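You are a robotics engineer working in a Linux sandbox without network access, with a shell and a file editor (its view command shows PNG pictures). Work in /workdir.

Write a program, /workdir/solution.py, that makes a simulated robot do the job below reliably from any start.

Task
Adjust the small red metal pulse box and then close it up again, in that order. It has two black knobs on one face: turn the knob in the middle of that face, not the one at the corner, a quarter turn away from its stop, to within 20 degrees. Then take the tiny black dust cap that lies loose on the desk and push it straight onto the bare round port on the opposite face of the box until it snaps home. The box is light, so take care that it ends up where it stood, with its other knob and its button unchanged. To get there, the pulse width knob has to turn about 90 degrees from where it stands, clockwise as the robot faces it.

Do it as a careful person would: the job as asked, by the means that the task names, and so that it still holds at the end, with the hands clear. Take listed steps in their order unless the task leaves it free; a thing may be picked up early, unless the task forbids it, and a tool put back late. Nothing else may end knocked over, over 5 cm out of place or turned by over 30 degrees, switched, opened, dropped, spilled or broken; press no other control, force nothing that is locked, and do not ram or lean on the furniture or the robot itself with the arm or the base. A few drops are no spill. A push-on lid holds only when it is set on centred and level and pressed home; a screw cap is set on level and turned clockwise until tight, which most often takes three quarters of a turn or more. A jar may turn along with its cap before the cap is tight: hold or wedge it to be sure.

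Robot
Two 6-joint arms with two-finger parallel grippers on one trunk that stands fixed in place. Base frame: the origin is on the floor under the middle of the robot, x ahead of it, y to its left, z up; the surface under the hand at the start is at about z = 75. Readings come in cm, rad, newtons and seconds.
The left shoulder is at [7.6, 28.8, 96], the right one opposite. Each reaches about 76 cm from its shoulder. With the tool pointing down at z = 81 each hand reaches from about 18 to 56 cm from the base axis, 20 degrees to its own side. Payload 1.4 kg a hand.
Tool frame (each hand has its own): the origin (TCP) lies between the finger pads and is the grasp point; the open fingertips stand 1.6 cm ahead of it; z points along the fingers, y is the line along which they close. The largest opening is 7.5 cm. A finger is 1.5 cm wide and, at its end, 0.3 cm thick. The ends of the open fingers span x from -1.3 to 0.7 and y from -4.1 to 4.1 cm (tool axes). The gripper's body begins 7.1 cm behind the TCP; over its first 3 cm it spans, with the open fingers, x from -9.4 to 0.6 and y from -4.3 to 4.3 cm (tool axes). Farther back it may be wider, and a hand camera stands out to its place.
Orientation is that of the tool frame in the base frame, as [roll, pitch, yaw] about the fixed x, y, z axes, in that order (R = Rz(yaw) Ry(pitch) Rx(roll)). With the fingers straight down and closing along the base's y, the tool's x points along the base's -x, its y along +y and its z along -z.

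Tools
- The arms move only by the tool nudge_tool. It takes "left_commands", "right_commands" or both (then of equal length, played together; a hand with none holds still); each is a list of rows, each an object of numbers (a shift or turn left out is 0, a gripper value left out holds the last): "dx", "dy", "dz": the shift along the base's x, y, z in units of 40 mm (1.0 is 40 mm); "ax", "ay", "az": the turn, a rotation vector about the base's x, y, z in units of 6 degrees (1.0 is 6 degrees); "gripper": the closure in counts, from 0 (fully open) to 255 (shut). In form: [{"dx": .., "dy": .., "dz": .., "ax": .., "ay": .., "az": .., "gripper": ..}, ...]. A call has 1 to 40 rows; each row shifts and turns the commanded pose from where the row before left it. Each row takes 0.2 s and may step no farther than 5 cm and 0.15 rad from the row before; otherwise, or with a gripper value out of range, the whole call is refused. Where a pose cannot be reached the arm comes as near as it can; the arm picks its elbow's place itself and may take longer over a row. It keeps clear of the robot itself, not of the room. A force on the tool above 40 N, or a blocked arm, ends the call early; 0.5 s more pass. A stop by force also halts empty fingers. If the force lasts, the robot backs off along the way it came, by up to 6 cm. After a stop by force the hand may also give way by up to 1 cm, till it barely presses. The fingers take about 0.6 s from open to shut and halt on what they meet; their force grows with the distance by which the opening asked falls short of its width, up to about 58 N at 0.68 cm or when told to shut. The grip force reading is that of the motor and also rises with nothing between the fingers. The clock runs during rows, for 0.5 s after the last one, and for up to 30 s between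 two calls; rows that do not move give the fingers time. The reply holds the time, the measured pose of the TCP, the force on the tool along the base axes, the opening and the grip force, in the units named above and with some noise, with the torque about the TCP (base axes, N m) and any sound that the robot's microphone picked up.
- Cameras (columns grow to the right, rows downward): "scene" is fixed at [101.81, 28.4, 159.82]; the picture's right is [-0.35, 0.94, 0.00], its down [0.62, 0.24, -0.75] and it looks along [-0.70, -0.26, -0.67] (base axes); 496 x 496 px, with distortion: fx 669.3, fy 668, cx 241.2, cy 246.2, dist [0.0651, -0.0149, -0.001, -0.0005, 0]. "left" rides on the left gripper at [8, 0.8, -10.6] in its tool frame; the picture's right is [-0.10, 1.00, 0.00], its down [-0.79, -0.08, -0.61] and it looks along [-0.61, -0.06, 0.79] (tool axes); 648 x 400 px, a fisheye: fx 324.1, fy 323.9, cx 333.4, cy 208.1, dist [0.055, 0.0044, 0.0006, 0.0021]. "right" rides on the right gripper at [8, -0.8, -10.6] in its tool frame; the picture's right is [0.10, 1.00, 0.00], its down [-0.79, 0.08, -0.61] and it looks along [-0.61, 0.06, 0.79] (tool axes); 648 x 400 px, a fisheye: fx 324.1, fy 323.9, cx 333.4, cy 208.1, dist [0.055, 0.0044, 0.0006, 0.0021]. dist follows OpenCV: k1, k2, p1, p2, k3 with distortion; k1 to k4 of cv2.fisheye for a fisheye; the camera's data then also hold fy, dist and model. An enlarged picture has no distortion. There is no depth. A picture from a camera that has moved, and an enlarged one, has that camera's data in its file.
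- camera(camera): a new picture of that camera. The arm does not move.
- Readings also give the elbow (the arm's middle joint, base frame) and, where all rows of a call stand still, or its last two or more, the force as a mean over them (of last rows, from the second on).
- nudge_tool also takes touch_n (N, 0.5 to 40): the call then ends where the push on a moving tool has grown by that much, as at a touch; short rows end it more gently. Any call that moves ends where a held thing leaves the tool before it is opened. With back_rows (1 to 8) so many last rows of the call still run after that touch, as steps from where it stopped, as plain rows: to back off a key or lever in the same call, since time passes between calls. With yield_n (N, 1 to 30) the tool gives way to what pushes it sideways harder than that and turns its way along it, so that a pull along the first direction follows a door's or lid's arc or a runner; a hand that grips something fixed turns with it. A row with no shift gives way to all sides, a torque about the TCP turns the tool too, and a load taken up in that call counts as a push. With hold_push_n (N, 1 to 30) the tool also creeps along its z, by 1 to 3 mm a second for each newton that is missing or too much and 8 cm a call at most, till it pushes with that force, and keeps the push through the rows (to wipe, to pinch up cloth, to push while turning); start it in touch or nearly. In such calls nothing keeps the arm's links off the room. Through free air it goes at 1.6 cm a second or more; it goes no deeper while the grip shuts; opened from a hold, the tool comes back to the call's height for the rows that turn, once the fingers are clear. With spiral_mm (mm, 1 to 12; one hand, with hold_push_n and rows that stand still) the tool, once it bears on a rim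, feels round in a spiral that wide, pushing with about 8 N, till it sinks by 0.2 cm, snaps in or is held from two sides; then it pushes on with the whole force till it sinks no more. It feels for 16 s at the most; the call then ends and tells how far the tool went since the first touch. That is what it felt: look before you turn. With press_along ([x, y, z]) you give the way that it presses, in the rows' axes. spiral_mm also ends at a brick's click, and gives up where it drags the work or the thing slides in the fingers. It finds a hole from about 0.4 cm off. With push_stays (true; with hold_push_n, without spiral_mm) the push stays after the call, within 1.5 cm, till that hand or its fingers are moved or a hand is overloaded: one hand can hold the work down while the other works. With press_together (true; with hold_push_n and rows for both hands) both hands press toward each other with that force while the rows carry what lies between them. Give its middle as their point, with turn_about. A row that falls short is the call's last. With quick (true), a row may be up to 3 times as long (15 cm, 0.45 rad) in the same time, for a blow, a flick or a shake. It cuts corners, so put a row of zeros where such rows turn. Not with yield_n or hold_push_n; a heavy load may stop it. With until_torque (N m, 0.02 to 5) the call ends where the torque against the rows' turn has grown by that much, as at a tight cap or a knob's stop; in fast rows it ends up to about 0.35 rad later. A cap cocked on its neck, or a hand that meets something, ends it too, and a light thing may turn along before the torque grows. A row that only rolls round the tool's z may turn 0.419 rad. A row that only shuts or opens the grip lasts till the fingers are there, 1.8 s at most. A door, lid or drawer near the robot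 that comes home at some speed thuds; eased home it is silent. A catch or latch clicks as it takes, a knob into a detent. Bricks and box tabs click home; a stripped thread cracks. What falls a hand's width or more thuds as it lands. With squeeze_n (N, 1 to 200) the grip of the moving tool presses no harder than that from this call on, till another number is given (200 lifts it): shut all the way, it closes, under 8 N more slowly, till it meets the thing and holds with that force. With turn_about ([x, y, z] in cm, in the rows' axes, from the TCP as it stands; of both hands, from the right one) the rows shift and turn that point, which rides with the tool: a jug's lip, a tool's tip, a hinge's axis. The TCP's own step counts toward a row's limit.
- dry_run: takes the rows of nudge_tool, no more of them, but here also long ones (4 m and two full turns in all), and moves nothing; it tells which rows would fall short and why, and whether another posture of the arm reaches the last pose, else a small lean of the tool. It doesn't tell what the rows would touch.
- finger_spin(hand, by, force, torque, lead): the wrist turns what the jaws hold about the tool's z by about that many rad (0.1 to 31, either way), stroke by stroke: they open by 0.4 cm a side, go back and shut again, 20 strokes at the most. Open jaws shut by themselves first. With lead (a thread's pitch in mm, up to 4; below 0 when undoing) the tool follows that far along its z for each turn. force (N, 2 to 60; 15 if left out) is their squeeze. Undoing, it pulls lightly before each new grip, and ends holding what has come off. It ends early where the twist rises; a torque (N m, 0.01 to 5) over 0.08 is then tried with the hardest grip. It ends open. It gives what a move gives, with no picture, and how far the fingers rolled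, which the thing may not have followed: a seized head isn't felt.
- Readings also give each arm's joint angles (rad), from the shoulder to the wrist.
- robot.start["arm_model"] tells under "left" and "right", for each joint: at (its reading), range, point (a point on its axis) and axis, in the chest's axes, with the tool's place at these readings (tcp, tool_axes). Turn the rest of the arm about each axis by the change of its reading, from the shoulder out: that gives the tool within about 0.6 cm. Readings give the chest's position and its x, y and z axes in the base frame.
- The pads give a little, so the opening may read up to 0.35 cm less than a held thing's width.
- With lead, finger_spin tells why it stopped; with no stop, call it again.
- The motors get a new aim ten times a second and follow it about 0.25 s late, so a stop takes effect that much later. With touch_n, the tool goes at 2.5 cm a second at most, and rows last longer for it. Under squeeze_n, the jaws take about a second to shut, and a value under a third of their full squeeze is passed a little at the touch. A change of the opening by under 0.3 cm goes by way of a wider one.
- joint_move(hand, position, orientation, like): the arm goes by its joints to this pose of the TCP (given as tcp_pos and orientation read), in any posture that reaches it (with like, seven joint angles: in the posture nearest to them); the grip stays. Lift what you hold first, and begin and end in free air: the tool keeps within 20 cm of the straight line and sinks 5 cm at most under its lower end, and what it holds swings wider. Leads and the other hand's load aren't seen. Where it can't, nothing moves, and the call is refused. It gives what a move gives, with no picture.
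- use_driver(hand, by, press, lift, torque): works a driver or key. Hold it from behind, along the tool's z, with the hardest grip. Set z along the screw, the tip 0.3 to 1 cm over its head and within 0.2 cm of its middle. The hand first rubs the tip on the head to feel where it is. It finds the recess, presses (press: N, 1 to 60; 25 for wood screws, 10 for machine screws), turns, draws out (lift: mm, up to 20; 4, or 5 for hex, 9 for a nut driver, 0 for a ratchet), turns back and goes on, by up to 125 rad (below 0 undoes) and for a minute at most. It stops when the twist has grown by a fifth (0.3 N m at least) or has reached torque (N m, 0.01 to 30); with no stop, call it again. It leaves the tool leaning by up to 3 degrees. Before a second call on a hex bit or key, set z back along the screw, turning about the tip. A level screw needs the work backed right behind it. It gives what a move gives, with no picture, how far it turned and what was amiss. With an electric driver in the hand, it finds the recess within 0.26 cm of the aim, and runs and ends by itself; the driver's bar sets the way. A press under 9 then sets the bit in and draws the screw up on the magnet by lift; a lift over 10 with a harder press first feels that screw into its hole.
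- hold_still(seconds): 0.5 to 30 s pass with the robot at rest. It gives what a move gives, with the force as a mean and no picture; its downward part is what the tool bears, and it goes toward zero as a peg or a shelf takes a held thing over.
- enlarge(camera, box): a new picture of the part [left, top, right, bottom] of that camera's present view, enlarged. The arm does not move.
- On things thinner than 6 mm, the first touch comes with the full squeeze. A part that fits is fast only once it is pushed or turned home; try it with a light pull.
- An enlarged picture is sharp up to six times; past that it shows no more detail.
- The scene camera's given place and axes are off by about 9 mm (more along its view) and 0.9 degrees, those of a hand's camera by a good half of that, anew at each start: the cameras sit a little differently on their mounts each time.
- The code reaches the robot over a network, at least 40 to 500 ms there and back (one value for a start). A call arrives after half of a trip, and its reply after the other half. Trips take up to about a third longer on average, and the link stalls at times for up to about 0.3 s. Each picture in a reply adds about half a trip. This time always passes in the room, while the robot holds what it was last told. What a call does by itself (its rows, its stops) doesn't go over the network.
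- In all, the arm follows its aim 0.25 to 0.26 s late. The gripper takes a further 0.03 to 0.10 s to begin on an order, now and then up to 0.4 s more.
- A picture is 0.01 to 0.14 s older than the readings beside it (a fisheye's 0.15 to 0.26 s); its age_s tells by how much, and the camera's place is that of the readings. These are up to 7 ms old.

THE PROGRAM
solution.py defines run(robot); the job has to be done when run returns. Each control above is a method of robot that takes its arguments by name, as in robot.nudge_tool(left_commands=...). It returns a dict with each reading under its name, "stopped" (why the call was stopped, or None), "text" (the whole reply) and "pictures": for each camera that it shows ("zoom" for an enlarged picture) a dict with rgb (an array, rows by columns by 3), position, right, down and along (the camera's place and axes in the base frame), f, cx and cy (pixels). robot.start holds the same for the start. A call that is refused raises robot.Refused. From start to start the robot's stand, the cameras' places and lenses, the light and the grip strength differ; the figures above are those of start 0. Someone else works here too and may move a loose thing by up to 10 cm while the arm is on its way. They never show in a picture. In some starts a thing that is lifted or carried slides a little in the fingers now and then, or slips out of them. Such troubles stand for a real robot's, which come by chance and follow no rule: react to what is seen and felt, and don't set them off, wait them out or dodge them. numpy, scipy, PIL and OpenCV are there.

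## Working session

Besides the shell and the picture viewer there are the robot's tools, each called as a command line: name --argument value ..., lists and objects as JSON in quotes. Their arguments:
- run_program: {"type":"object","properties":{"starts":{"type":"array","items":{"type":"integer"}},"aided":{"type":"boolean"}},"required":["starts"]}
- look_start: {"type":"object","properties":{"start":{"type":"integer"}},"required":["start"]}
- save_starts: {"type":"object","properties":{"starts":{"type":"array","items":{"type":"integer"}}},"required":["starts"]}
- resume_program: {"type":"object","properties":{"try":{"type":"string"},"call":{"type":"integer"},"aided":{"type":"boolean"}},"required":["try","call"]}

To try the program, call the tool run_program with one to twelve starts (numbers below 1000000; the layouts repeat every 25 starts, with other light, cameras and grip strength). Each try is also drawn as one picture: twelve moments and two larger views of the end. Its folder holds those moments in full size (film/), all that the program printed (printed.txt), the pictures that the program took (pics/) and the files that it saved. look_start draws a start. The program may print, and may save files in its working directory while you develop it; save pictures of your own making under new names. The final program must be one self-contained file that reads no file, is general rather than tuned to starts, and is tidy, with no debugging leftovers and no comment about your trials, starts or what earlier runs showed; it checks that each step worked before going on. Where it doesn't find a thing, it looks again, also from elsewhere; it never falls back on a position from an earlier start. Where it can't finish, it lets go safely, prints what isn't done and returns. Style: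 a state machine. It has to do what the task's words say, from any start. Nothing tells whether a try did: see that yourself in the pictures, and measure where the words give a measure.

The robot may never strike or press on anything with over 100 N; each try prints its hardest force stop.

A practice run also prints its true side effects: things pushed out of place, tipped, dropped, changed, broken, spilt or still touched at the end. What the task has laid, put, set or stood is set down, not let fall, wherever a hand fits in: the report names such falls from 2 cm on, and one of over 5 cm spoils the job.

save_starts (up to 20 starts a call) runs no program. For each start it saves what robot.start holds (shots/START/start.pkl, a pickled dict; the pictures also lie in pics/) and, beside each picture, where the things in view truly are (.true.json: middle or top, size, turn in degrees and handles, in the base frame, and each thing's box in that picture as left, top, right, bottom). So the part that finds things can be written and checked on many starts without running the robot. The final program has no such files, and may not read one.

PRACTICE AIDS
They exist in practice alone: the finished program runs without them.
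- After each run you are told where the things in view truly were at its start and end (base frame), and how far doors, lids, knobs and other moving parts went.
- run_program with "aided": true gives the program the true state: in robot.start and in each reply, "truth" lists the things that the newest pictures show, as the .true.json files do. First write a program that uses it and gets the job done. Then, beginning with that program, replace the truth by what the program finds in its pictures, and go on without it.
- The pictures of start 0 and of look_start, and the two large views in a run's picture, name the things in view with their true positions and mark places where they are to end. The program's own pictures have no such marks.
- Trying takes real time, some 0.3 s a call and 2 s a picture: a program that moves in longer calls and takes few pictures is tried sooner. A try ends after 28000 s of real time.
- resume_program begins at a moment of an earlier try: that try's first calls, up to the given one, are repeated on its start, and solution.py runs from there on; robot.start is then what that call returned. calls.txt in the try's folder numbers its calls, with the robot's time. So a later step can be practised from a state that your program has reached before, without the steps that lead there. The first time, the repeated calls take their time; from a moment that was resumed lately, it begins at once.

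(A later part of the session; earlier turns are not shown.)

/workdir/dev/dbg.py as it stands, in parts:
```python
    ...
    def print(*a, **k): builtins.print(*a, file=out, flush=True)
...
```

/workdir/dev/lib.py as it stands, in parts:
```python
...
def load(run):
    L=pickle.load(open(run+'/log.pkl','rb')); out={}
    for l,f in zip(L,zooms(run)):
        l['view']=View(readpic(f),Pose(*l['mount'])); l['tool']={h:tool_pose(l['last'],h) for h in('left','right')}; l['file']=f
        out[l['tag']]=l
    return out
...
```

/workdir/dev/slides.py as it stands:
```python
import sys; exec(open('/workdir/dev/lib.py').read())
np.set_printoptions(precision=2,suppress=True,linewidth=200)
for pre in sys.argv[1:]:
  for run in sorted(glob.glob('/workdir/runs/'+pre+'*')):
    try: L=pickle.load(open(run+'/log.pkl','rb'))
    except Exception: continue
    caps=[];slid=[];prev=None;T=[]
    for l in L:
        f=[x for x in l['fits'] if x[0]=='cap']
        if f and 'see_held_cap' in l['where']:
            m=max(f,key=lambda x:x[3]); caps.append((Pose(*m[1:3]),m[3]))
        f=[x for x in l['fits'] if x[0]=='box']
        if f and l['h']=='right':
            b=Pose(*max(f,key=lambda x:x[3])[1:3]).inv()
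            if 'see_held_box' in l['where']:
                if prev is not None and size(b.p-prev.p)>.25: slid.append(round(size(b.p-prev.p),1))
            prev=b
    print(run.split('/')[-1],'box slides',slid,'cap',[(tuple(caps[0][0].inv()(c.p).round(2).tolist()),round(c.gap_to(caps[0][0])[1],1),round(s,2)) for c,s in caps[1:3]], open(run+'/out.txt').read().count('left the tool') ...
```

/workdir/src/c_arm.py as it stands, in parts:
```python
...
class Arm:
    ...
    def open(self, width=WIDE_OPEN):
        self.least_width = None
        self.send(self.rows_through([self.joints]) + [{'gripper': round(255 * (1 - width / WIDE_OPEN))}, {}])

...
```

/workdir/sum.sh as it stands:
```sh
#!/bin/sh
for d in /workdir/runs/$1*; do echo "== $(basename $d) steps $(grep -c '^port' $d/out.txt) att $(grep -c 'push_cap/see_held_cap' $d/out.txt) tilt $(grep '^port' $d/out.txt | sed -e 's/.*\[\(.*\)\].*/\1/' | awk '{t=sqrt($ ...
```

run_program --starts '[23,24,25,26,27,28,29,30,31,32,33,34]' --aided true

```text
start 23: the program ran to its end; ended at 378 s after 173 calls; force stops 0; side effects: none; picture: runs/024_start23/film.png
truly, at the start (base frame, cm): pulse width knob middle [35.8, -8.0, 76.2], turned to 0.0 degrees (shut 0.0, open 270.0); pulse box fibre port middle [41.3, -9.8, 76.2], turned 90.0 degrees; pulse rate knob middle [35.9, -6.4, 76.2], turned to 0.0 degrees (shut 0.0, open 270.0); red pulse box middle [38.5, -8.1, 76.1], turned 0.0 degrees; gate transformer board middle [37.9, -0.7, 76.4], turned -5.0 degrees; green plug middle [44.0, 5.9, 75.3], turned -143.0 degrees; pulse box power button middle [41.0, -8.5, 76.2], slid to -0.0 (shut 0.0, open 0.2); transformer wire middle [42.6, 1.5, 75.3]; transformer wire middle [42.8, 1.4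, 75.3]; driver dust cap middle [46.0, 1.2, 75.8], turned -89.0 degrees; pulse box dust cap middle [52.0, 10.0, 75.5], turned 180.0 degrees; driver board middle [49.5, 1.0, 76.0], turned 1.0 degrees; 4A gate lead plug middle [54.8, 0.3, 75.3], turned 160.0 degrees; audio jack plug middle [57.9, -3.5, 76.0], turned -5.0 degrees; white phono plug middle [59.5, -3.5, 75.9], turned -26.0 degrees; number 4 gate lead middle [64.0, 2.7, 75.2]
truly, at the end (base frame, cm): pulse width knob middle [35.7, -7.8, 76.2], turned to 88.2 degrees (shut 0.0, open 270.0); pulse box fibre port middle [41.2, -9.5, 76.2], turned 90.0 degrees; pulse box power button middle [40.9, -8.2, 76.2], slid to -0.0 (shut 0.0, open 0.2); pulse box dust cap middle [41.6, -9.5, 76.2], turned -90.0 degrees; red pulse box middle [38.4, -7.8, 76.1], turned 0.0 degrees; pulse rate knob middle [35.7, -6.2, 76.2], turned to 0.0 degrees (shut 0.0, open 270.0); gate transformer board middle [37.9, -0.7, 76.4], turned -5.0 degrees; transformer wire middle [42.8, 1.4, 75.3]; transformer wire middle [42.6, 1.5, 75.3]; driver dust cap middle [46.0, 1.2, 75.8], turned -89.0 degrees; driver board middle [49.5, 1.0, 76.0], turned 1.0 degrees; green plug middle [44.0, 5.9, 75.3], turned -143.0 degrees; 3A gate lead plug middle [55.3, -1.0, 75.3], turned 137.0 degrees; 4A gate lead plug middle [54.8, 0.3, 75.3], turned 160.0 degrees; 1A gate lead plug middle [57.1, -3.0, 75.3], turned 155.0 degrees; audio jack plug middle [57.9, -3.5, 76.0], turned -5.0 degrees
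truly, parts that move: pulse width knob turns from 0 (shut) to 270 (open) degrees: 0 at the start, 0 to 88.2 on the way, 88.2 at the end; pulse rate knob turns from 0 (shut) to 270 (open) degrees: 0 at the start, 0 to 0 on the way, 0 at the end; pulse box power button slides from 0 (shut) to 2 (open) mm: -0 at the start, -0 to -0 on the way, -0 at the end

start 24: the program ran to its end; ended at 285 s after 140 calls; force stops 0; side effects: none; picture: runs/024_start24/film.png
truly, at the start (base frame, cm): pulse width knob middle [35.8, -8.0, 76.2], turned to 0.0 degrees (shut 0.0, open 270.0); pulse box fibre port middle [41.3, -9.8, 76.2], turned 90.0 degrees; green plug middle [44.0, 5.9, 75.3], turned -143.0 degrees; transformer wire middle [42.6, 1.5, 75.3]; transformer wire middle [42.8, 1.4, 75.3]; gate transformer board middle [37.9, -0.7, 76.4], turned -5.0 degrees; pulse box dust cap middle [52.0, 10.0, 75.5], turned 180.0 degrees; driver dust cap middle [46.0, 1.2, 75.8], turned -89.0 degrees; driver board middle [49.5, 1.0, 76.0], turned 1.0 degrees; pulse rate knob middle [35.9, -6.4, 76.2], turned to 0.0 degrees (shut 0.0, open 270.0); red pulse box middle [38.5, -8.1, 76.1], turned 0.0 degrees; pulse box power button middle [41.0, -8.5, 76.2], slid to -0.0 (shut 0.0, open 0.2); 4A gate lead plug middle [54.8, 0.3, 75.3], turned 160.0 degrees; audio jack plug middle [57.9, -3.5, 76.0], turned -5.0 degrees; white phono plug middle [59.5, -3.5, 75.9], turned -26.0 degrees; number 4 gate lead middle [64.0, 2.7, 75.2]
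truly, at the end (base frame, cm): pulse width knob middle [35.7, -8.1, 76.2], turned to 90.8 degrees (shut 0.0, open 270.0); pulse box fibre port middle [41.2, -9.8, 76.2], turned 90.0 degrees; pulse box power button middle [40.9, -8.5, 76.2], slid to -0.0 (shut 0.0, open 0.2); red pulse box middle [38.4, -8.1, 76.1], turned 0.0 degrees; pulse box dust cap middle [41.6, -9.8, 76.2], turned -90.0 degrees; pulse rate knob middle [35.7, -6.4, 76.2], turned to 0.0 degrees (shut 0.0, open 270.0); gate transformer board middle [37.9, -0.7, 76.4], turned -5.0 degrees; transformer wire middle [42.8, 1.4, 75.3]; transformer wire middle [42.6, 1.5, 75.3]; driver dust cap middle [46.0, 1.2, 75.8], turned -89.0 degrees; driver board middle [49.5, 1.0, 76.0], turned 1.0 degrees; green plug middle [44.0, 5.9, 75.3], turned -143.0 degrees; 3A gate lead plug middle [55.3, -1.0, 75.3], turned 137.0 degrees; 4A gate lead plug middle [54.8, 0.3, 75.3], turned 160.0 degrees; 1A gate lead plug middle [57.1, -3.0, 75.3], turned 155.0 degrees; audio jack plug middle [57.9, -3.5, 76.0], turned -5.0 degrees
truly, parts that move: pulse width knob turns from 0 (shut) to 270 (open) degrees: 0 at the start, 0 to 90.8 on the way, 90.8 at the end; pulse rate knob turns from 0 (shut) to 270 (open) degrees: 0 at the start, 0 to 0 on the way, 0 at the end; pulse box power button slides from 0 (shut) to 2 (open) mm: -0 at the start, -0 to -0 on the way, -0 at the end; phase switch slides from 0 (shut) to 2 (open) mm: 0 at the start, 0 to 0 on the way, 0 at the end

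start 25: the program ran to its end; ended at 291 s after 140 calls; force stops 0; side effects: none; picture: runs/024_start25/film.png
truly, at the start (base frame, cm): pulse width knob middle [30.8, -8.0, 76.2], turned to 0.0 degrees (shut 0.0, open 270.0); pulse box fibre port middle [36.3, -9.8, 76.2], turned 90.0 degrees; red pulse box middle [33.5, -8.1, 76.1], turned 0.0 degrees; pulse rate knob middle [30.9, -6.4, 76.2], turned to 0.0 degrees (shut 0.0, open 270.0); gate transformer board middle [32.9, -0.7, 76.4], turned -5.0 degrees; driver dust cap middle [41.0, 1.2, 75.8], turned -89.0 degrees; transformer wire middle [37.8, 1.4, 75.3]; transformer wire middle [37.6, 1.5, 75.3]; driver board middle [44.5, 1.0, 76.0], turned 1.0 degrees; white phono tail middle [54.4, -7.6, 75.5]; yellow-ringed fibre plug's bayonet sleeve middle [56.2, -12.6, 75.9], turned to 0.0 degrees (shut 90.0, open 0.0); red phono tail middle [54.6, -7.4, 75.5]; audio jack plug middle [52.9, -3.5, 76.0], turned -5.0 degrees; yellow-ringed fibre plug middle [57.4, -12.4, 75.8], turned 96.0 degrees; white phono plug middle [54.5, -3.5, 75.9], turned -26.0 degrees; black audio lead middle [56.5, -8.4, 75.2]
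truly, at the end (base frame, cm): pulse width knob middle [30.6, -8.1, 76.2], turned to 90.4 degrees (shut 0.0, open 270.0); pulse box fibre port middle [36.1, -9.9, 76.2], turned 89.0 degrees; pulse box power button middle [35.8, -8.6, 76.2], slid to -0.0 (shut 0.0, open 0.2); red pulse box middle [33.3, -8.2, 76.1], turned -1.0 degrees; pulse box dust cap middle [36.5, -9.9, 76.2], turned -91.0 degrees; pulse rate knob middle [30.7, -6.5, 76.2], turned to 0.0 degrees (shut 0.0, open 270.0); gate transformer board middle [32.9, -0.7, 76.4], turned -5.0 degrees; transformer wire middle [37.8, 1.4, 75.3]; transformer wire middle [37.6, 1.5, 75.3]; driver dust cap middle [41.0, 1.2, 75.8], turned -89.0 degrees; driver board middle [44.5, 1.0, 76.0], turned 1.0 degrees; green plug middle [39.0, 5.9, 75.3], turned -143.0 degrees; 3A gate lead plug middle [50.3, -1.0, 75.3], turned 137.0 degrees; 4A gate lead plug middle [49.8, 0.3, 75.3], turned 160.0 degrees; 1A gate lead plug middle [52.1, -3.0, 75.3], turned 155.0 degrees; audio jack plug middle [52.9, -3.5, 76.0], turned -5.0 degrees
truly, parts that move: pulse width knob turns from 0 (shut) to 270 (open) degrees: 0 at the start, 0 to 90.4 on the way, 90.4 at the end; pulse rate knob turns from 0 (shut) to 270 (open) degrees: 0 at the start, 0 to 0 on the way, 0 at the end; yellow-ringed fibre plug's bayonet sleeve turns from 90 (shut) to 0 (open) degrees: 0 at the start, 0 to 0 on the way, 0 at the end; pulse box power button slides from 0 (shut) to 2 (open) mm: -0 at the start, -0 to -0 on the way, -0 at the end

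start 26: the program ran to its end; ended at 324 s after 153 calls; force stops 0; side effects: none; picture: runs/024_start26/film.png
truly, at the start (base frame, cm): pulse width knob middle [35.8, -13.0, 76.2], turned to 0.0 degrees (shut 0.0, open 270.0); pulse box fibre port middle [41.3, -14.8, 76.2], turned 90.0 degrees; red pulse box middle [38.5, -13.1, 76.1], turned 0.0 degrees; pulse rate knob middle [35.9, -11.4, 76.2], turned to 0.0 degrees (shut 0.0, open 270.0); pulse box power button middle [41.0, -13.5, 76.2], slid to -0.0 (shut 0.0, open 0.2); green plug middle [44.0, 0.9, 75.3], turned -143.0 degrees; gate transformer board middle [37.9, -5.7, 76.4], turned -5.0 degrees; transformer wire middle [42.6, -3.5, 75.3]; transformer wire middle [42.8, -3.6, 75.3]; driver dust cap middle [46.0, -3.8, 75.8], turned -89.0 degrees; pulse box dust cap middle [52.0, 5.0, 75.5], turned 180.0 degrees; driver board middle [49.5, -4.0, 76.0], turned 1.0 degrees; 4A gate lead plug middle [54.8, -4.7, 75.3], turned 160.0 degrees; 3A gate lead plug middle [55.3, -6.0, 75.3], turned 137.0 degrees; black twist tie middle [58.5, -13.1, 75.5]; 2A gate lead plug middle [57.3, -6.3, 75.3], turned -38.0 degrees
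truly, at the end (base frame, cm): pulse width knob middle [35.8, -12.9, 76.2], turned to 87.6 degrees (shut 0.0, open 270.0); pulse box fibre port middle [41.3, -14.6, 76.2], turned 89.0 degrees; pulse box power button middle [41.0, -13.4, 76.2], slid to -0.0 (shut 0.0, open 0.2); pulse box dust cap middle [41.7, -14.6, 76.2], turned -91.0 degrees; red pulse box middle [38.5, -13.0, 76.1], turned -1.0 degrees; pulse rate knob middle [35.8, -11.3, 76.2], turned to 0.0 degrees (shut 0.0, open 270.0); gate transformer board middle [37.9, -5.7, 76.4], turned -5.0 degrees; transformer wire middle [42.8, -3.6, 75.3]; transformer wire middle [42.6, -3.5, 75.3]; driver dust cap middle [46.0, -3.8, 75.8], turned -89.0 degrees; driver board middle [49.5, -4.0, 76.0], turned 1.0 degrees; green plug middle [44.0, 0.9, 75.3], turned -143.0 degrees; 3A gate lead plug middle [55.3, -6.0, 75.3], turned 137.0 degrees; 4A gate lead plug middle [54.8, -4.7, 75.3], turned 160.0 degrees; 1A gate lead plug middle [57.1, -8.0, 75.3], turned 155.0 degrees; audio jack plug middle [57.9, -8.5, 76.0], turned -5.0 degrees
truly, parts that move: pulse width knob turns from 0 (shut) to 270 (open) degrees: 0 at the start, 0 to 87.6 on the way, 87.6 at the end; pulse rate knob turns from 0 (shut) to 270 (open) degrees: 0 at the start, 0 to 0 on the way, 0 at the end; pulse box power button slides from 0 (shut) to 2 (open) mm: -0 at the start, -0 to -0 on the way, -0 at the end

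start 27: the program ran to its end; ended at 283 s after 140 calls; force stops 0; side effects: none; picture: runs/024_start27/film.png
truly, at the start (base frame, cm): pulse width knob middle [35.8, -8.0, 76.2], turned to 0.0 degrees (shut 0.0, open 270.0); pulse box fibre port middle [41.3, -9.8, 76.2], turned 90.0 degrees; green plug middle [44.0, 5.9, 75.3], turned -143.0 degrees; transformer wire middle [42.6, 1.5, 75.3]; transformer wire middle [42.8, 1.4, 75.3]; gate transformer board middle [37.9, -0.7, 76.4], turned -5.0 degrees; driver dust cap middle [46.0, 1.2, 75.8], turned -89.0 degrees; pulse box dust cap middle [52.0, 10.0, 75.5], turned 180.0 degrees; pulse rate knob middle [35.9, -6.4, 76.2], turned to 0.0 degrees (shut 0.0, open 270.0); red pulse box middle [38.5, -8.1, 76.1], turned 0.0 degrees; driver board middle [49.5, 1.0, 76.0], turned 1.0 degrees; pulse box power button middle [41.0, -8.5, 76.2], slid to -0.0 (shut 0.0, open 0.2); 4A gate lead plug middle [54.8, 0.3, 75.3], turned 160.0 degrees; 3A gate lead plug middle [55.3, -1.0, 75.3], turned 137.0 degrees; 2A gate lead plug middle [57.3, -1.3, 75.3], turned -38.0 degrees; 1A gate lead plug middle [57.1, -3.0, 75.3], turned 155.0 degrees
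truly, at the end (base frame, cm): pulse width knob middle [35.8, -7.8, 76.2], turned to 90.7 degrees (shut 0.0, open 270.0); pulse box fibre port middle [41.3, -9.5, 76.2], turned 90.0 degrees; pulse box power button middle [41.0, -8.3, 76.2], slid to -0.0 (shut 0.0, open 0.2); red pulse box middle [38.5, -7.9, 76.1], turned 0.0 degrees; pulse box dust cap middle [41.7, -9.5, 76.2], turned -90.0 degrees; pulse rate knob middle [35.8, -6.2, 76.2], turned to 0.0 degrees (shut 0.0, open 270.0); gate transformer board middle [37.9, -0.7, 76.4], turned -5.0 degrees; transformer wire middle [42.8, 1.4, 75.3]; transformer wire middle [42.6, 1.5, 75.3]; driver dust cap middle [46.0, 1.2, 75.8], turned -89.0 degrees; driver board middle [49.5, 1.0, 76.0], turned 1.0 degrees; green plug middle [44.0, 5.9, 75.3], turned -143.0 degrees; 3A gate lead plug middle [55.3, -1.0, 75.3], turned 137.0 degrees; 4A gate lead plug middle [54.8, 0.3, 75.3], turned 160.0 degrees; 1A gate lead plug middle [57.1, -3.0, 75.3], turned 155.0 degrees; audio jack plug middle [57.9, -3.5, 76.0], turned -5.0 degrees
truly, parts that move: pulse width knob turns from 0 (shut) to 270 (open) degrees: 0 at the start, 0 to 90.7 on the way, 90.7 at the end; pulse rate knob turns from 0 (shut) to 270 (open) degrees: 0 at the start, 0 to 0 on the way, 0 at the end; pulse box power button slides from 0 (shut) to 2 (open) mm: -0 at the start, -0 to -0 on the way, -0 at the end; phase switch slides from 0 (shut) to 2 (open) mm: 0 at the start, 0 to 0 on the way, 0 at the end

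start 28: the program ran to its end; ended at 296 s after 144 calls; force stops 0; side effects: none; picture: runs/024_start28/film.png
truly, at the start (base frame, cm): pulse width knob middle [30.8, -8.0, 76.2], turned to 0.0 degrees (shut 0.0, open 270.0); pulse box fibre port middle [36.3, -9.8, 76.2], turned 90.0 degrees; pulse box power button middle [36.0, -8.5, 76.2], slid to -0.0 (shut 0.0, open 0.2); red pulse box middle [33.5, -8.1, 76.1], turned 0.0 degrees; pulse rate knob middle [30.9, -6.4, 76.2], turned to 0.0 degrees (shut 0.0, open 270.0); gate transformer board middle [32.9, -0.7, 76.4], turned -5.0 degrees; transformer wire middle [37.6, 1.5, 75.3]; green plug middle [39.0, 5.9, 75.3], turned -143.0 degrees; transformer wire middle [37.8, 1.4, 75.3]; driver dust cap middle [41.0, 1.2, 75.8], turned -89.0 degrees; driver board middle [44.5, 1.0, 76.0], turned 1.0 degrees; yellow-ringed fibre plug's bayonet sleeve middle [56.2, -12.6, 75.9], turned to 0.0 degrees (shut 90.0, open 0.0); black twist tie middle [53.5, -8.1, 75.5]; pulse box dust cap middle [47.0, 10.0, 75.5], turned 180.0 degrees; white phono tail middle [54.4, -7.6, 75.5]; yellow-ringed fibre plug middle [57.4, -12.4, 75.8], turned 96.0 degrees
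truly, at the end (base frame, cm): pulse width knob middle [30.6, -7.8, 76.2], turned to 89.6 degrees (shut 0.0, open 270.0); pulse box fibre port middle [36.1, -9.5, 76.2], turned 90.0 degrees; pulse box power button middle [35.8, -8.2, 76.2], slid to -0.0 (shut 0.0, open 0.2); red pulse box middle [33.3, -7.9, 76.1], turned 0.0 degrees; pulse box dust cap middle [36.5, -9.5, 76.2], turned -90.0 degrees; pulse rate knob middle [30.6, -6.2, 76.2], turned to 0.0 degrees (shut 0.0, open 270.0); gate transformer board middle [32.9, -0.7, 76.4], turned -5.0 degrees; transformer wire middle [37.8, 1.4, 75.3]; transformer wire middle [37.6, 1.5, 75.3]; driver dust cap middle [41.0, 1.2, 75.8], turned -89.0 degrees; driver board middle [44.5, 1.0, 76.0], turned 1.0 degrees; green plug middle [39.0, 5.9, 75.3], turned -143.0 degrees; 3A gate lead plug middle [50.3, -1.0, 75.3], turned 137.0 degrees; 4A gate lead plug middle [49.8, 0.3, 75.3], turned 160.0 degrees; 1A gate lead plug middle [52.1, -3.0, 75.3], turned 155.0 degrees; audio jack plug middle [52.9, -3.5, 76.0], turned -5.0 degrees
truly, parts that move: pulse width knob turns from 0 (shut) to 270 (open) degrees: 0 at the start, 0 to 89.6 on the way, 89.6 at the end; pulse box power button slides from 0 (shut) to 2 (open) mm: -0 at the start, -0 to -0 on the way, -0 at the end; pulse rate knob turns from 0 (shut) to 270 (open) degrees: 0 at the start, 0 to 0 on the way, 0 at the end; yellow-ringed fibre plug's bayonet sleeve turns from 90 (shut) to 0 (open) degrees: 0 at the start, 0 to 0 on the way, 0 at the end

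start 29: the program ran to its end; ended at 282 s after 139 calls; force stops 0; side effects: none; picture: runs/024_start29/film.png
truly, at the start (base frame, cm): pulse width knob middle [35.8, -13.0, 76.2], turned to 0.0 degrees (shut 0.0, open 270.0); pulse box fibre port middle [41.3, -14.8, 76.2], turned 90.0 degrees; gate transformer board middle [37.9, -5.7, 76.4], turned -5.0 degrees; green plug middle [44.0, 0.9, 75.3], turned -143.0 degrees; transformer wire middle [42.6, -3.5, 75.3]; transformer wire middle [42.8, -3.6, 75.3]; red pulse box middle [38.5, -13.1, 76.1], turned 0.0 degrees; pulse rate knob middle [35.9, -11.4, 76.2], turned to 0.0 degrees (shut 0.0, open 270.0); driver dust cap middle [46.0, -3.8, 75.8], turned -89.0 degrees; pulse box dust cap middle [52.0, 5.0, 75.5], turned 180.0 degrees; driver board middle [49.5, -4.0, 76.0], turned 1.0 degrees; 4A gate lead plug middle [54.8, -4.7, 75.3], turned 160.0 degrees; 3A gate lead plug middle [55.3, -6.0, 75.3], turned 137.0 degrees; 2A gate lead plug middle [57.3, -6.3, 75.3], turned -38.0 degrees; 1A gate lead plug middle [57.1, -8.0, 75.3], turned 155.0 degrees; audio jack plug middle [57.9, -8.5, 76.0], turned -5.0 degrees
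truly, at the end (base frame, cm): pulse width knob middle [35.9, -12.9, 76.2], turned to 91.0 degrees (shut 0.0, open 270.0); pulse box fibre port middle [41.4, -14.5, 76.2], turned 90.0 degrees; pulse box power button middle [41.1, -13.3, 76.2], slid to -0.0 (shut 0.0, open 0.2); red pulse box middle [38.6, -12.9, 76.1], turned 0.0 degrees; pulse box dust cap middle [41.8, -14.5, 76.2], turned -90.0 degrees; pulse rate knob middle [35.9, -11.2, 76.2], turned to 0.0 degrees (shut 0.0, open 270.0); gate transformer board middle [37.9, -5.7, 76.4], turned -5.0 degrees; transformer wire middle [42.8, -3.6, 75.3]; transformer wire middle [42.6, -3.5, 75.3]; driver dust cap middle [46.0, -3.8, 75.8], turned -89.0 degrees; driver board middle [49.5, -4.0, 76.0], turned 1.0 degrees; green plug middle [44.0, 0.9, 75.3], turned -143.0 degrees; 3A gate lead plug middle [55.3, -6.0, 75.3], turned 137.0 degrees; 4A gate lead plug middle [54.8, -4.7, 75.3], turned 160.0 degrees; 1A gate lead plug middle [57.1, -8.0, 75.3], turned 155.0 degrees; audio jack plug middle [57.9, -8.5, 76.0], turned -5.0 degrees
truly, parts that move: pulse width knob turns from 0 (shut) to 270 (open) degrees: 0 at the start, 0 to 91 on the way, 91 at the end; pulse rate knob turns from 0 (shut) to 270 (open) degrees: 0 at the start, 0 to 0 on the way, 0 at the end; pulse box power button slides from 0 (shut) to 2 (open) mm: -0 at the start, -0 to -0 on the way, -0 at the end

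start 30: the program ran to its end; ended at 262 s after 137 calls; force stops 0; side effects: none; picture: runs/024_start30/film.png
truly, at the start (base frame, cm): pulse width knob middle [35.8, -8.0, 76.2], turned to 0.0 degrees (shut 0.0, open 270.0); pulse box fibre port middle [41.3, -9.8, 76.2], turned 90.0 degrees; gate transformer board middle [37.9, -0.7, 76.4], turned -5.0 degrees; green plug middle [44.0, 5.9, 75.3], turned -143.0 degrees; transformer wire middle [42.6, 1.5, 75.3]; transformer wire middle [42.8, 1.4, 75.3]; pulse rate knob middle [35.9, -6.4, 76.2], turned to 0.0 degrees (shut 0.0, open 270.0); red pulse box middle [38.5, -8.1, 76.1], turned 0.0 degrees; driver dust cap middle [46.0, 1.2, 75.8], turned -89.0 degrees; pulse box power button middle [41.0, -8.5, 76.2], slid to -0.0 (shut 0.0, open 0.2); driver board middle [49.5, 1.0, 76.0], turned 1.0 degrees; pulse box dust cap middle [52.0, 10.0, 75.5], turned 180.0 degrees; 4A gate lead plug middle [54.8, 0.3, 75.3], turned 160.0 degrees; 3A gate lead plug middle [55.3, -1.0, 75.3], turned 137.0 degrees; 2A gate lead plug middle [57.3, -1.3, 75.3], turned -38.0 degrees; 1A gate lead plug middle [57.1, -3.0, 75.3], turned 155.0 degrees
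truly, at the end (base frame, cm): pulse width knob middle [35.7, -8.2, 76.2], turned to 91.5 degrees (shut 0.0, open 270.0); pulse box fibre port middle [41.2, -9.9, 76.2], turned 90.0 degrees; pulse box power button middle [40.9, -8.6, 76.2], slid to -0.0 (shut 0.0, open 0.2); pulse box dust cap middle [41.6, -9.9, 76.2], turned -90.0 degrees; red pulse box middle [38.4, -8.2, 76.1], turned 0.0 degrees; pulse rate knob middle [35.7, -6.5, 76.2], turned to 0.0 degrees (shut 0.0, open 270.0); gate transformer board middle [37.9, -0.7, 76.4], turned -5.0 degrees; transformer wire middle [42.8, 1.4, 75.3]; transformer wire middle [42.6, 1.5, 75.3]; driver dust cap middle [46.0, 1.2, 75.8], turned -89.0 degrees; driver board middle [49.5, 1.0, 76.0], turned 1.0 degrees; green plug middle [44.0, 5.9, 75.3], turned -143.0 degrees; 3A gate lead plug middle [55.3, -1.0, 75.3], turned 137.0 degrees; 4A gate lead plug middle [54.8, 0.3, 75.3], turned 160.0 degrees; 1A gate lead plug middle [57.1, -3.0, 75.3], turned 155.0 degrees; audio jack plug middle [57.9, -3.5, 76.0], turned -5.0 degrees
truly, parts that move: pulse width knob turns from 0 (shut) to 270 (open) degrees: 0 at the start, 0 to 91.5 on the way, 91.5 at the end; pulse rate knob turns from 0 (shut) to 270 (open) degrees: 0 at the start, 0 to 0 on the way, 0 at the end; pulse box power button slides from 0 (shut) to 2 (open) mm: -0 at the start, -0 to -0 on the way, -0 at the end

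start 31: the program ran to its end; ended at 283 s after 153 calls; force stops 0; side effects: none; picture: runs/024_start31/film.png
truly, at the start (base frame, cm): pulse width knob middle [30.8, -8.0, 76.2], turned to 0.0 degrees (shut 0.0, open 270.0); pulse box fibre port middle [36.3, -9.8, 76.2], turned 90.0 degrees; green plug middle [39.0, 5.9, 75.3], turned -143.0 degrees; red pulse box middle [33.5, -8.1, 76.1], turned 0.0 degrees; pulse box dust cap middle [47.0, 10.0, 75.5], turned 180.0 degrees; transformer wire middle [37.6, 1.5, 75.3]; driver dust cap middle [41.0, 1.2, 75.8], turned -89.0 degrees; transformer wire middle [37.8, 1.4, 75.3]; pulse rate knob middle [30.9, -6.4, 76.2], turned to 0.0 degrees (shut 0.0, open 270.0); driver board middle [44.5, 1.0, 76.0], turned 1.0 degrees; gate transformer board middle [32.9, -0.7, 76.4], turned -5.0 degrees; 4A gate lead plug middle [49.8, 0.3, 75.3], turned 160.0 degrees; 3A gate lead plug middle [50.3, -1.0, 75.3], turned 137.0 degrees; 2A gate lead plug middle [52.3, -1.3, 75.3], turned -38.0 degrees; 1A gate lead plug middle [52.1, -3.0, 75.3], turned 155.0 degrees; audio jack plug middle [52.9, -3.5, 76.0], turned -5.0 degrees
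truly, at the end (base frame, cm): pulse width knob middle [30.8, -8.0, 76.2], turned to 90.4 degrees (shut 0.0, open 270.0); pulse box fibre port middle [36.3, -9.7, 76.2], turned 89.0 degrees; pulse box power button middle [36.0, -8.5, 76.2], slid to -0.0 (shut 0.0, open 0.2); red pulse box middle [33.5, -8.0, 76.1], turned -1.0 degrees; pulse box dust cap middle [36.7, -9.7, 76.2], turned -91.0 degrees; pulse rate knob middle [30.8, -6.4, 76.2], turned to 0.0 degrees (shut 0.0, open 270.0); gate transformer board middle [32.9, -0.7, 76.4], turned -5.0 degrees; transformer wire middle [37.8, 1.4, 75.3]; transformer wire middle [37.6, 1.5, 75.3]; driver dust cap middle [41.0, 1.2, 75.8], turned -89.0 degrees; driver board middle [44.5, 1.0, 76.0], turned 1.0 degrees; green plug middle [39.0, 5.9, 75.3], turned -143.0 degrees; 3A gate lead plug middle [50.3, -1.0, 75.3], turned 137.0 degrees; 4A gate lead plug middle [49.8, 0.3, 75.3], turned 160.0 degrees; 1A gate lead plug middle [52.1, -3.0, 75.3], turned 155.0 degrees; audio jack plug middle [52.9, -3.5, 76.0], turned -5.0 degrees
truly, parts that move: pulse width knob turns from 0 (shut) to 270 (open) degrees: 0 at the start, 0 to 90.4 on the way, 90.4 at the end; pulse rate knob turns from 0 (shut) to 270 (open) degrees: 0 at the start, 0 to 0 on the way, 0 at the end; pulse box power button slides from 0 (shut) to 2 (open) mm: -0 at the start, -0 to -0 on the way, -0 at the end; phase switch slides from 0 (shut) to 2 (open) mm: 0 at the start, 0 to 0 on the way, 0 at the end

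start 32: the program ran to its end; ended at 265 s after 144 calls; force stops 0; side effects: none; picture: runs/024_start32/film.png
truly, at the start (base frame, cm): pulse width knob middle [35.8, -13.0, 76.2], turned to 0.0 degrees (shut 0.0, open 270.0); pulse box fibre port middle [41.3, -14.8, 76.2], turned 90.0 degrees; green plug middle [44.0, 0.9, 75.3], turned -143.0 degrees; gate transformer board middle [37.9, -5.7, 76.4], turned -5.0 degrees; red pulse box middle [38.5, -13.1, 76.1], turned 0.0 degrees; pulse rate knob middle [35.9, -11.4, 76.2], turned to 0.0 degrees (shut 0.0, open 270.0); transformer wire middle [42.6, -3.5, 75.3]; transformer wire middle [42.8, -3.6, 75.3]; pulse box power button middle [41.0, -13.5, 76.2], slid to -0.0 (shut 0.0, open 0.2); driver dust cap middle [46.0, -3.8, 75.8], turned -89.0 degrees; pulse box dust cap middle [52.0, 5.0, 75.5], turned 180.0 degrees; driver board middle [49.5, -4.0, 76.0], turned 1.0 degrees; 4A gate lead plug middle [54.8, -4.7, 75.3], turned 160.0 degrees; yellow-ringed fibre plug middle [62.4, -17.4, 75.8], turned 96.0 degrees; black audio lead middle [61.5, -13.4, 75.2]; orange fibre lead middle [61.6, -12.8, 75.4]
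truly, at the end (base frame, cm): pulse width knob middle [35.5, -13.2, 76.2], turned to 90.4 degrees (shut 0.0, open 270.0); pulse box fibre port middle [41.0, -14.9, 76.2], turned 89.0 degrees; pulse box power button middle [40.7, -13.6, 76.2], slid to -0.0 (shut 0.0, open 0.2); red pulse box middle [38.2, -13.2, 76.1], turned -1.0 degrees; pulse box dust cap middle [41.4, -14.9, 76.2], turned -91.0 degrees; pulse rate knob middle [35.6, -11.6, 76.2], turned to 0.0 degrees (shut 0.0, open 270.0); gate transformer board middle [37.9, -5.7, 76.4], turned -5.0 degrees; transformer wire middle [42.8, -3.6, 75.3]; transformer wire middle [42.6, -3.5, 75.3]; driver dust cap middle [46.0, -3.8, 75.8], turned -89.0 degrees; driver board middle [49.5, -4.0, 76.0], turned 1.0 degrees; green plug middle [44.0, 0.9, 75.3], turned -143.0 degrees; 3A gate lead plug middle [55.3, -6.0, 75.3], turned 137.0 degrees; 4A gate lead plug middle [54.8, -4.7, 75.3], turned 160.0 degrees; 1A gate lead plug middle [57.1, -8.0, 75.3], turned 155.0 degrees; audio jack plug middle [57.9, -8.5, 76.0], turned -5.0 degrees
truly, parts that move: pulse width knob turns from 0 (shut) to 270 (open) degrees: 0 at the start, 0 to 90.4 on the way, 90.4 at the end; pulse rate knob turns from 0 (shut) to 270 (open) degrees: 0 at the start, 0 to 0 on the way, 0 at the end; pulse box power button slides from 0 (shut) to 2 (open) mm: -0 at the start, -0 to -0 on the way, -0 at the end

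start 33: the program ran to its end; ended at 260 s after 138 calls; force stops 0; side effects: none; picture: runs/024_start33/film.png
truly, at the start (base frame, cm): pulse width knob middle [35.8, -8.0, 76.2], turned to 0.0 degrees (shut 0.0, open 270.0); pulse box fibre port middle [41.3, -9.8, 76.2], turned 90.0 degrees; red pulse box middle [38.5, -8.1, 76.1], turned 0.0 degrees; pulse rate knob middle [35.9, -6.4, 76.2], turned to 0.0 degrees (shut 0.0, open 270.0); gate transformer board middle [37.9, -0.7, 76.4], turned -5.0 degrees; green plug middle [44.0, 5.9, 75.3], turned -143.0 degrees; transformer wire middle [42.6, 1.5, 75.3]; transformer wire middle [42.8, 1.4, 75.3]; driver dust cap middle [46.0, 1.2, 75.8], turned -89.0 degrees; pulse box dust cap middle [52.0, 10.0, 75.5], turned 180.0 degrees; driver board middle [49.5, 1.0, 76.0], turned 1.0 degrees; black twist tie middle [58.5, -8.1, 75.5]; white phono tail middle [59.4, -7.6, 75.5]; 4A gate lead plug middle [54.8, 0.3, 75.3], turned 160.0 degrees; 3A gate lead plug middle [55.3, -1.0, 75.3], turned 137.0 degrees; yellow-ringed fibre plug's bayonet sleeve middle [61.2, -12.6, 75.9], turned to 0.0 degrees (shut 90.0, open 0.0)
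truly, at the end (base frame, cm): pulse width knob middle [35.9, -7.8, 76.2], turned to 89.6 degrees (shut 0.0, open 270.0); pulse box fibre port middle [41.4, -9.6, 76.2], turned 89.0 degrees; pulse box power button middle [41.1, -8.3, 76.2], slid to -0.0 (shut 0.0, open 0.2); red pulse box middle [38.6, -7.9, 76.1], turned -1.0 degrees; pulse box dust cap middle [41.8, -9.6, 76.2], turned -91.0 degrees; pulse rate knob middle [35.9, -6.2, 76.2], turned to 0.0 degrees (shut 0.0, open 270.0); gate transformer board middle [37.9, -0.7, 76.4], turned -5.0 degrees; transformer wire middle [42.8, 1.4, 75.3]; transformer wire middle [42.6, 1.5, 75.3]; driver dust cap middle [46.0, 1.2, 75.8], turned -89.0 degrees; driver board middle [49.5, 1.0, 76.0], turned 1.0 degrees; green plug middle [44.0, 5.9, 75.3], turned -143.0 degrees; 3A gate lead plug middle [55.3, -1.0, 75.3], turned 137.0 degrees; 4A gate lead plug middle [54.8, 0.3, 75.3], turned 160.0 degrees; 1A gate lead plug middle [57.1, -3.0, 75.3], turned 155.0 degrees; audio jack plug middle [57.9, -3.5, 76.0], turned -5.0 degrees
truly, parts that move: pulse width knob turns from 0 (shut) to 270 (open) degrees: 0 at the start, 0 to 89.6 on the way, 89.6 at the end; pulse rate knob turns from 0 (shut) to 270 (open) degrees: 0 at the start, 0 to 0 on the way, 0 at the end; yellow-ringed fibre plug's bayonet sleeve turns from 90 (shut) to 0 (open) degrees: 0 at the start, 0 to 0 on the way, 0 at the end; pulse box power button slides from 0 (shut) to 2 (open) mm: -0 at the start, -0 to -0 on the way, -0 at the end

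start 34: the program ran to its end; ended at 290 s after 143 calls; force stops 0; side effects: none; picture: runs/024_start34/film.png
truly, at the start (base frame, cm): pulse width knob middle [30.8, -8.0, 76.2], turned to 0.0 degrees (shut 0.0, open 270.0); pulse box fibre port middle [36.3, -9.8, 76.2], turned 90.0 degrees; red pulse box middle [33.5, -8.1, 76.1], turned 0.0 degrees; pulse rate knob middle [30.9, -6.4, 76.2], turned to 0.0 degrees (shut 0.0, open 270.0); gate transformer board middle [32.9, -0.7, 76.4], turned -5.0 degrees; transformer wire middle [37.8, 1.4, 75.3]; transformer wire middle [37.6, 1.5, 75.3]; driver dust cap middle [41.0, 1.2, 75.8], turned -89.0 degrees; green plug middle [39.0, 5.9, 75.3], turned -143.0 degrees; driver board middle [44.5, 1.0, 76.0], turned 1.0 degrees; pulse box dust cap middle [47.0, 10.0, 75.5], turned 180.0 degrees; 3A gate lead plug middle [50.3, -1.0, 75.3], turned 137.0 degrees; 4A gate lead plug middle [49.8, 0.3, 75.3], turned 160.0 degrees; audio jack plug middle [52.9, -3.5, 76.0], turned -5.0 degrees; 1A gate lead plug middle [52.1, -3.0, 75.3], turned 155.0 degrees; white phono tail middle [54.4, -7.6, 75.5]
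truly, at the end (base frame, cm): pulse width knob middle [31.0, -8.0, 76.2], turned to 90.8 degrees (shut 0.0, open 270.0); pulse box fibre port middle [36.5, -9.7, 76.2], turned 90.0 degrees; pulse box power button middle [36.2, -8.5, 76.2], slid to -0.0 (shut 0.0, open 0.2); red pulse box middle [33.7, -8.1, 76.1], turned 0.0 degrees; pulse box dust cap middle [36.9, -9.7, 76.2], turned -90.0 degrees; pulse rate knob middle [31.0, -6.4, 76.2], turned to 0.0 degrees (shut 0.0, open 270.0); gate transformer board middle [32.9, -0.7, 76.4], turned -5.0 degrees; transformer wire middle [37.8, 1.4, 75.3]; transformer wire middle [37.6, 1.5, 75.3]; driver dust cap middle [41.0, 1.2, 75.8], turned -89.0 degrees; driver board middle [44.5, 1.0, 76.0], turned 1.0 degrees; green plug middle [39.0, 5.9, 75.3], turned -143.0 degrees; 3A gate lead plug middle [50.3, -1.0, 75.3], turned 137.0 degrees; 4A gate lead plug middle [49.8, 0.3, 75.3], turned 160.0 degrees; 1A gate lead plug middle [52.1, -3.0, 75.3], turned 155.0 degrees; audio jack plug middle [52.9, -3.5, 76.0], turned -5.0 degrees
truly, parts that move: pulse width knob turns from 0 (shut) to 270 (open) degrees: 0 at the start, 0 to 90.8 on the way, 90.8 at the end; pulse rate knob turns from 0 (shut) to 270 (open) degrees: 0 at the start, 0 to 0 on the way, 0 at the end; pulse box power button slides from 0 (shut) to 2 (open) mm: -0 at the start, -0 to -0 on the way, -0 at the end
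```

```bash
cd /workdir; ./sum.sh 024; python dev/slides.py 024 | cut -c1-150; grep -h -E "meet|out of reach" runs/024_*/out.txt | cut -c1-260 | head; for d in runs/024_*; do echo $(basename $d) $(grep '^stage' $d/out.txt | tr '\n' ' '); done
```

```text
== 024_start23 steps 13 att 1 tilt 1.6 shove 0.13 knob 11 cap 4 | 2 the right hand lost what it held.;inspect 0.70;DONE;
== 024_start24 steps 11 att 1 tilt 1.2 shove 0.09 knob 6 cap 10 | inspect 0.81;DONE;
== 024_start25 steps 14 att 1 tilt 1.5 shove 0.1 knob 10 cap 2 | inspect 0.72;DONE;
== 024_start26 steps 10 att 1 tilt 1.8 shove 0.05 knob 8 cap 2 | the right hand lost what it held.;inspect 0.65;DONE;
== 024_start27 steps 14 att 1 tilt 1.1 shove 0.12 knob 8 cap 3 | inspect 0.67;DONE;
== 024_start28 steps 12 att 1 tilt 1.2 shove 0.09 knob 10 cap 6 | inspect 0.77;DONE;
== 024_start29 steps 13 att 1 tilt 1.2 shove 0.06 knob 7 cap 3 | inspect 0.69;DONE;
== 024_start30 steps 13 att 1 tilt 1.6 shove 0.11 knob 8 cap 3 | inspect 0.72;DONE;
== 024_start31 steps 20 att 1 tilt 1.8 shove 0.12 knob 8 cap 4 | inspect 0.74;DONE;
== 024_start32 steps 18 att 1 tilt 3.6 shove 0.12 knob 7 cap 4 | inspect 0.77;DONE;
== 024_start33 steps 10 att 1 tilt 1.4 shove 0.06 knob 6 cap 8 | inspect 0.65;DONE;
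== 024_start34 steps 10 att 1 tilt 1.2 shove 0.07 knob 8 cap 2 | the right hand lost what it held.;inspect 0.68;DONE;
024_start23 box slides [0.4, 0.3, 1.0] cap [((0.0, -0.0, 0.0), np.float64(1.5), 0.84)] 2
024_start24 box slides [] cap [((-0.05, 0.07, 0.01), np.float64(1.6), 0.87)] 0
024_start25 box slides [] cap [((-0.01, 0.02, 0.01), np.float64(1.2), 0.75)] 0
024_start26 box slides [0.3] cap [((-0.05, 0.06, -0.01), np.float64(1.5), 0.93)] 1
024_start27 box slides [] cap [((-0.03, 0.05, -0.01), np.float64(0.9), 0.84)] 0
024_start28 box slides [0.3] cap [((-0.02, 0.05, 0.02), np.float64(1.4), 0.94)] 0
024_start29 box slides [] cap [((0.01, -0.01, 0.0), np.float64(0.7), 0.84)] 0
024_start30 box slides [] cap [((-0.03, 0.05, -0.0), np.float64(1.0), 0.81)] 0
024_start31 box slides [] cap [((-0.03, 0.05, -0.01), np.float64(1.0), 0.84)] 0
024_start32 box slides [] cap [((-0.01, 0.02, -0.01), np.float64(0.7), 0.77)] 0
024_start33 box slides [0.7] cap [((-0.01, 0.01, -0.0), np.float64(0.2), 0.88)] 0
024_start34 box slides [0.3] cap [((-0.02, 0.03, -0.01), np.float64(0.6), 0.83)] 1
024_start23 stage [ -5. 35. -50.] 13 17 stage [ 0. -35. 120.] 17 22 stage [ 0. -35. 120.] 17 22 stage [ 0. -35. 120.] 17 22
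024_start24 stage [ -5. 35. -50.] 13 17 stage [-10. -35. 130.] 18 18
024_start25 stage [-10. 35. -60.] 13 31 stage [ 10. -35. 110.] 20 31
024_start26 stage [ -5. 35. -50.] 16 16 stage [ 10. -35. 110.] 18 18
024_start27 stage [ -5. 35. -50.] 13 18 stage [ 0. -35. 120.] 18 22
024_start28 stage [-10. 35. -50.] 13 20 stage [ 0. -35. 120.] 20 28
024_start29 stage [ -5. 35. -50.] 15 17 stage [ 10. -35. 110.] 20 21
024_start30 stage [ -5. 35. -50.] 13 17 stage [ 0. -35. 120.] 19 20
024_start31 stage [-10. 35. -60.] 14 30 stage [ 0. -35. 120.] 21 25
024_start32 stage [ -5. 35. -50.] 15 15 stage [ 10. -35. 110.] 20 20
024_start33 stage [ -5. 35. -50.] 13 18 stage [-10. -35. 130.] 16 16
024_start34 stage [-10. 35. -60.] 14 29 stage [ 0. -35. 120.] 22 25 stage [ 0. -35. 120.] 22 24
```

```bash
cd /workdir && for s in 24 33; do grep -E '^cap miss|^settling|^attitude' runs/024_start$s/out.txt; done; echo; grep -h '^settling' runs/02[0-4]_*/out.txt | tr '\n' ' '; echo; for d in runs/0{19,20,21,22,24}_*; do awk -v n=$(basename $d) '/left the tool/{f=1; match($0,/row [0-9]+/); r=substr($0,RSTART,RLENGTH); match($0,/ n[0-9]+/); m=substr($0,RSTART,RLENGTH)} /look .*box\[/{match($0,/box\[[^]]*\] y[-0-9.]* t[0-9]*/); b=substr($0,RSTART,RLENGTH); if(!h)h=b; if(f){print n, r, m, "home", h, "->", b; f=0}}' $d/out.txt; done; python - <<'E'
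import json,glob
for t in json.load(open(glob.glob('/workdir/shots/2/pics/*scene*.true.json')[0])):
    if 'board' in t.get('name',''): print(t)
E
```

```text
attitude [  0. -20.   0.] 9.262082021155008
cap miss 1.42 [ 0.22 -0.22 -0.08]
cap miss -0.22 [-0.19 -0.15  0.07]
cap miss -0.18 [ 0.16  0.06 -0.06]
cap miss -0.32 [-0.03  0.03  0.01]
cap miss -0.29 [-0.15 -0.13  0.05]
cap miss 0.14 [-0.02  0.02  0.01]
cap miss 0.16 [-0.01  0.01  0.  ]
cap miss 0.17 [ 0.01  0.02 -0.01]
cap miss 0.18 [ 0.1  -0.   -0.03]
cap miss 0.07 [ 0.16  0.07 -0.06]
settling [-0.02 -0.05  0.03]
attitude [  0. -20.   0.] 9.14648555245307
cap miss 1.31 [ 0.03 -0.06 -0.01]
cap miss 0.33 [ 0.01 -0.02 -0.  ]
cap miss -0.27 [-0.16 -0.06  0.06]
cap miss -0.34 [-0.12 -0.11  0.04]
cap miss -0.35 [-0.11 -0.06  0.04]
cap miss -0.26 [-0.09 -0.05  0.03]
cap miss -0.2 [-0.19 -0.1   0.07]
cap miss -0.07 [-0.02 -0.02  0.01]
settling [-0.02  0.    0.05]

settling [ 0.04 -0.03  0.02] settling [ 0.05 -0.04 -0.05] settling [ 0.03 -0.09  0.03] settling [ 0.08 -0.04  0.01] settling [0.01 0.02 0.03] settling [-0.04 -0.    0.06] settling [ 0.11 -0.   -0.05] settling [0.06 0.04 0.06] settling [-0.03 -0.09  0.03] settling [ 0.19  0.02 -0.04] settling [-0.05 -0.04  0.07] settling [-0.06 -0.15  0.05] settling [-0.02 -0.04  0.14] settling [-0.04 -0.23 -0.  ] settling [ 0.24  0.3  -0.13] settling [ 0.04 -0.03  0.01] settling [-0.04 -0.02  0.05] settling [ 0.16  0.17 -0.03] settling [-0.01 -0.09 -0.04] settling [ 0.07  0.05 -0.08] settling [-0.02 -0.05  0.03] settling [-0.01  0.03  0.1 ] settling [-0.02 -0.06  0.  ] settling [-0.05 -0.02 -0.01] settling [ 0.04 -0.04 -0.05] settling [ 0.03  0.15 -0.02] settling [-0.04 -0.05  0.02] settling [ 0.   -0.   -0.01] settling [-0.09 -0.07  0.03] settling [-0.02  0.    0.05] settling [-0.07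 -0.07  0.01] 
019_start2 row 9  n30 home box[38.5, -8.1, 76.1] y0.0 t0 -> box[37.2, -8.5, 76.1] y13.0 t0
019_start3 row 7  n23 home box[33.5, -8.1, 76.1] y0.0 t0 -> box[32.7, -10.1, 76.1] y-1.0 t0
019_start7 row 1  n3 home box[38.5, -13.1, 76.1] y0.0 t0 -> box[37.9, -13.1, 76.1] y0.0 t0
019_start8 row 6  n6 home box[38.5, -8.1, 76.1] y0.0 t0 -> box[38.3, -8.2, 76.1] y0.0 t0
021_start20 row 8  n30 home box[38.5, -8.1, 76.1] y0.0 t0 -> box[37.9, -8.7, 76.1] y9.0 t0
021_start20 row 17  n31 home box[38.5, -8.1, 76.1] y0.0 t0 -> box[36.8, -8.9, 76.1] y82.0 t0
024_start23 row 13  n30 home box[38.5, -8.1, 76.1] y0.0 t0 -> box[36.8, -8.9, 76.1] y27.0 t0
024_start23 row 15  n26 home box[38.5, -8.1, 76.1] y0.0 t0 -> box[36.4, -9.3, 76.1] y57.0 t0
024_start26 row 6  n6 home box[38.5, -13.1, 76.1] y0.0 t0 -> box[38.5, -13.2, 76.1] y0.0 t0
024_start34 row 7  n32 home box[33.5, -8.1, 76.1] y0.0 t0 -> box[33.4, -8.3, 76.1] y2.0 t0Traceback (most recent call last):
  File "<stdin>", line 3, in <module>
AttributeError: 'str' object has no attribute 'get'
```

```bash
cd /workdir && grep -l -E '^settling \[ 0.24  0.3|^settling \[ 0.16  0.17|^settling \[-0.04 -0.23|^settling \[ 0.19' runs/02*/out.txt; for f in $(grep -l -E '^settling \[ 0.24  0.3|^settling \[ 0.16  0.17' runs/02*/out.txt); do grep -B11 -A6 -E '^settling \[ 0.24  0.3|^settling \[ 0.16  0.17' $f | grep -v '^     cap' | cut -c1-170; echo; done
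```

```text
runs/021_start7/out.txt
runs/022_start3/out.txt
runs/022_start4/out.txt
runs/022_start8/out.txt
      .80 t178 l n4 [51.28  4.97 78.25] F[0.2, 0.5, 1.3] w2.48 g0.1 q[29 57 65 40 96 28]   
   look 81 left take_cap/track_cap/see_cap  widt=55.4 cap[52.0, 5.0, 75.5] y180.0 t0 box[38.3, -13.1, 76.1] y0.0 t0 rate=0.0
cap miss 1.19 [-0.19  0.23  0.07]
      .82 t180 l n4 [51.39  5.29 77.04] F[1.2, -0.1, 1.5] w2.48 g0.0 q[28 58 66 38 96 23]   
   look 83 left take_cap/track_cap/see_cap  widt=55.4 cap[52.0, 5.0, 75.5] y180.0 t0 box[38.3, -13.1, 76.1] y0.0 t0 rate=0.0
cap miss 0.0 [-0.14 -0.01  0.05]
      .84 t183 l n4 [51.1   5.38 76.81] F[-2.5, 2.4, 0.7] w0.77 g46.2 q[29 58 66 38 96 24] {'squeeze_n': 30} [255] 
settling [ 0.24  0.3  -0.13]
      .85 t185 l n5 [51.06  5.37 77.89] F[-0.4, -0.8, -1.7] w0.77 g45.4 q[29 58 64 41 96 24]   
   look 86 left run/take_cap/see_held_cap  widt=55.4 cap[51.9, 5.2, 76.6] y-179.0 t2 box[38.3, -13.1, 76.1] y0.0 t0 rate=0.0

      .71 t159 l n4 [51.52  9.94 78.28] F[-0.3, 0.0, 0.9] w2.52 g0.1 q[25 52 75 35 99 23]   
   look 72 left take_cap/track_cap/see_cap  widt=90.2 cap[52.0, 10.0, 75.5] y180.0 t0 box[38.3, -8.1, 76.1] y0.0 t0 rate=0.0
cap miss 1.12 [-0.14 -0.11  0.05]
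      .73 t162 l n4 [51.76  9.9  77.29] F[0.0, -0.1, -0.5] w2.52 g0.0 q[25 53 75 33 99 24]   
   look 74 left take_cap/track_cap/see_cap  widt=90.2 cap[52.0, 10.0, 75.5] y180.0 t0 box[38.3, -8.1, 76.1] y0.0 t0 rate=0.0
cap miss -0.05 [-0.08  0.01  0.03]
      .75 t165 l n4 [51.6   9.93 77.13] F[0.8, 0.1, -0.4] w0.73 g45.8 q[25 53 76 33 99 24] {'squeeze_n': 30} [255] 
settling [ 0.16  0.17 -0.03]
      .76 t167 l n5 [51.48  9.9  78.25] F[0.8, 0.4, -2.3] w0.73 g45.8 q[25 52 75 35 99 24]   
   look 77 left run/take_cap/see_held_cap  widt=90.2 cap[51.9, 10.0, 76.6] y180.0 t0 box[38.3, -8.1, 76.1] y0.0 t0 rate=0.0
      .78 t170 r n10 [37.85 -7.18 83.21] F[-5.9, -4.0, 0.2] w7.46 g0.1 q[33 39 86 53 91 32]   
   look 79 right take_box/see_standing_box/see_box  widt=90.2 cap[51.9, 10.0, 76.7] y180.0 t0 box[38.3, -8.1, 76.1] y0.0 t0 rate=0.0
     box <[-0.33  0.04  7.01] [   0.5 -179.2   -0. ]> 0.85
```

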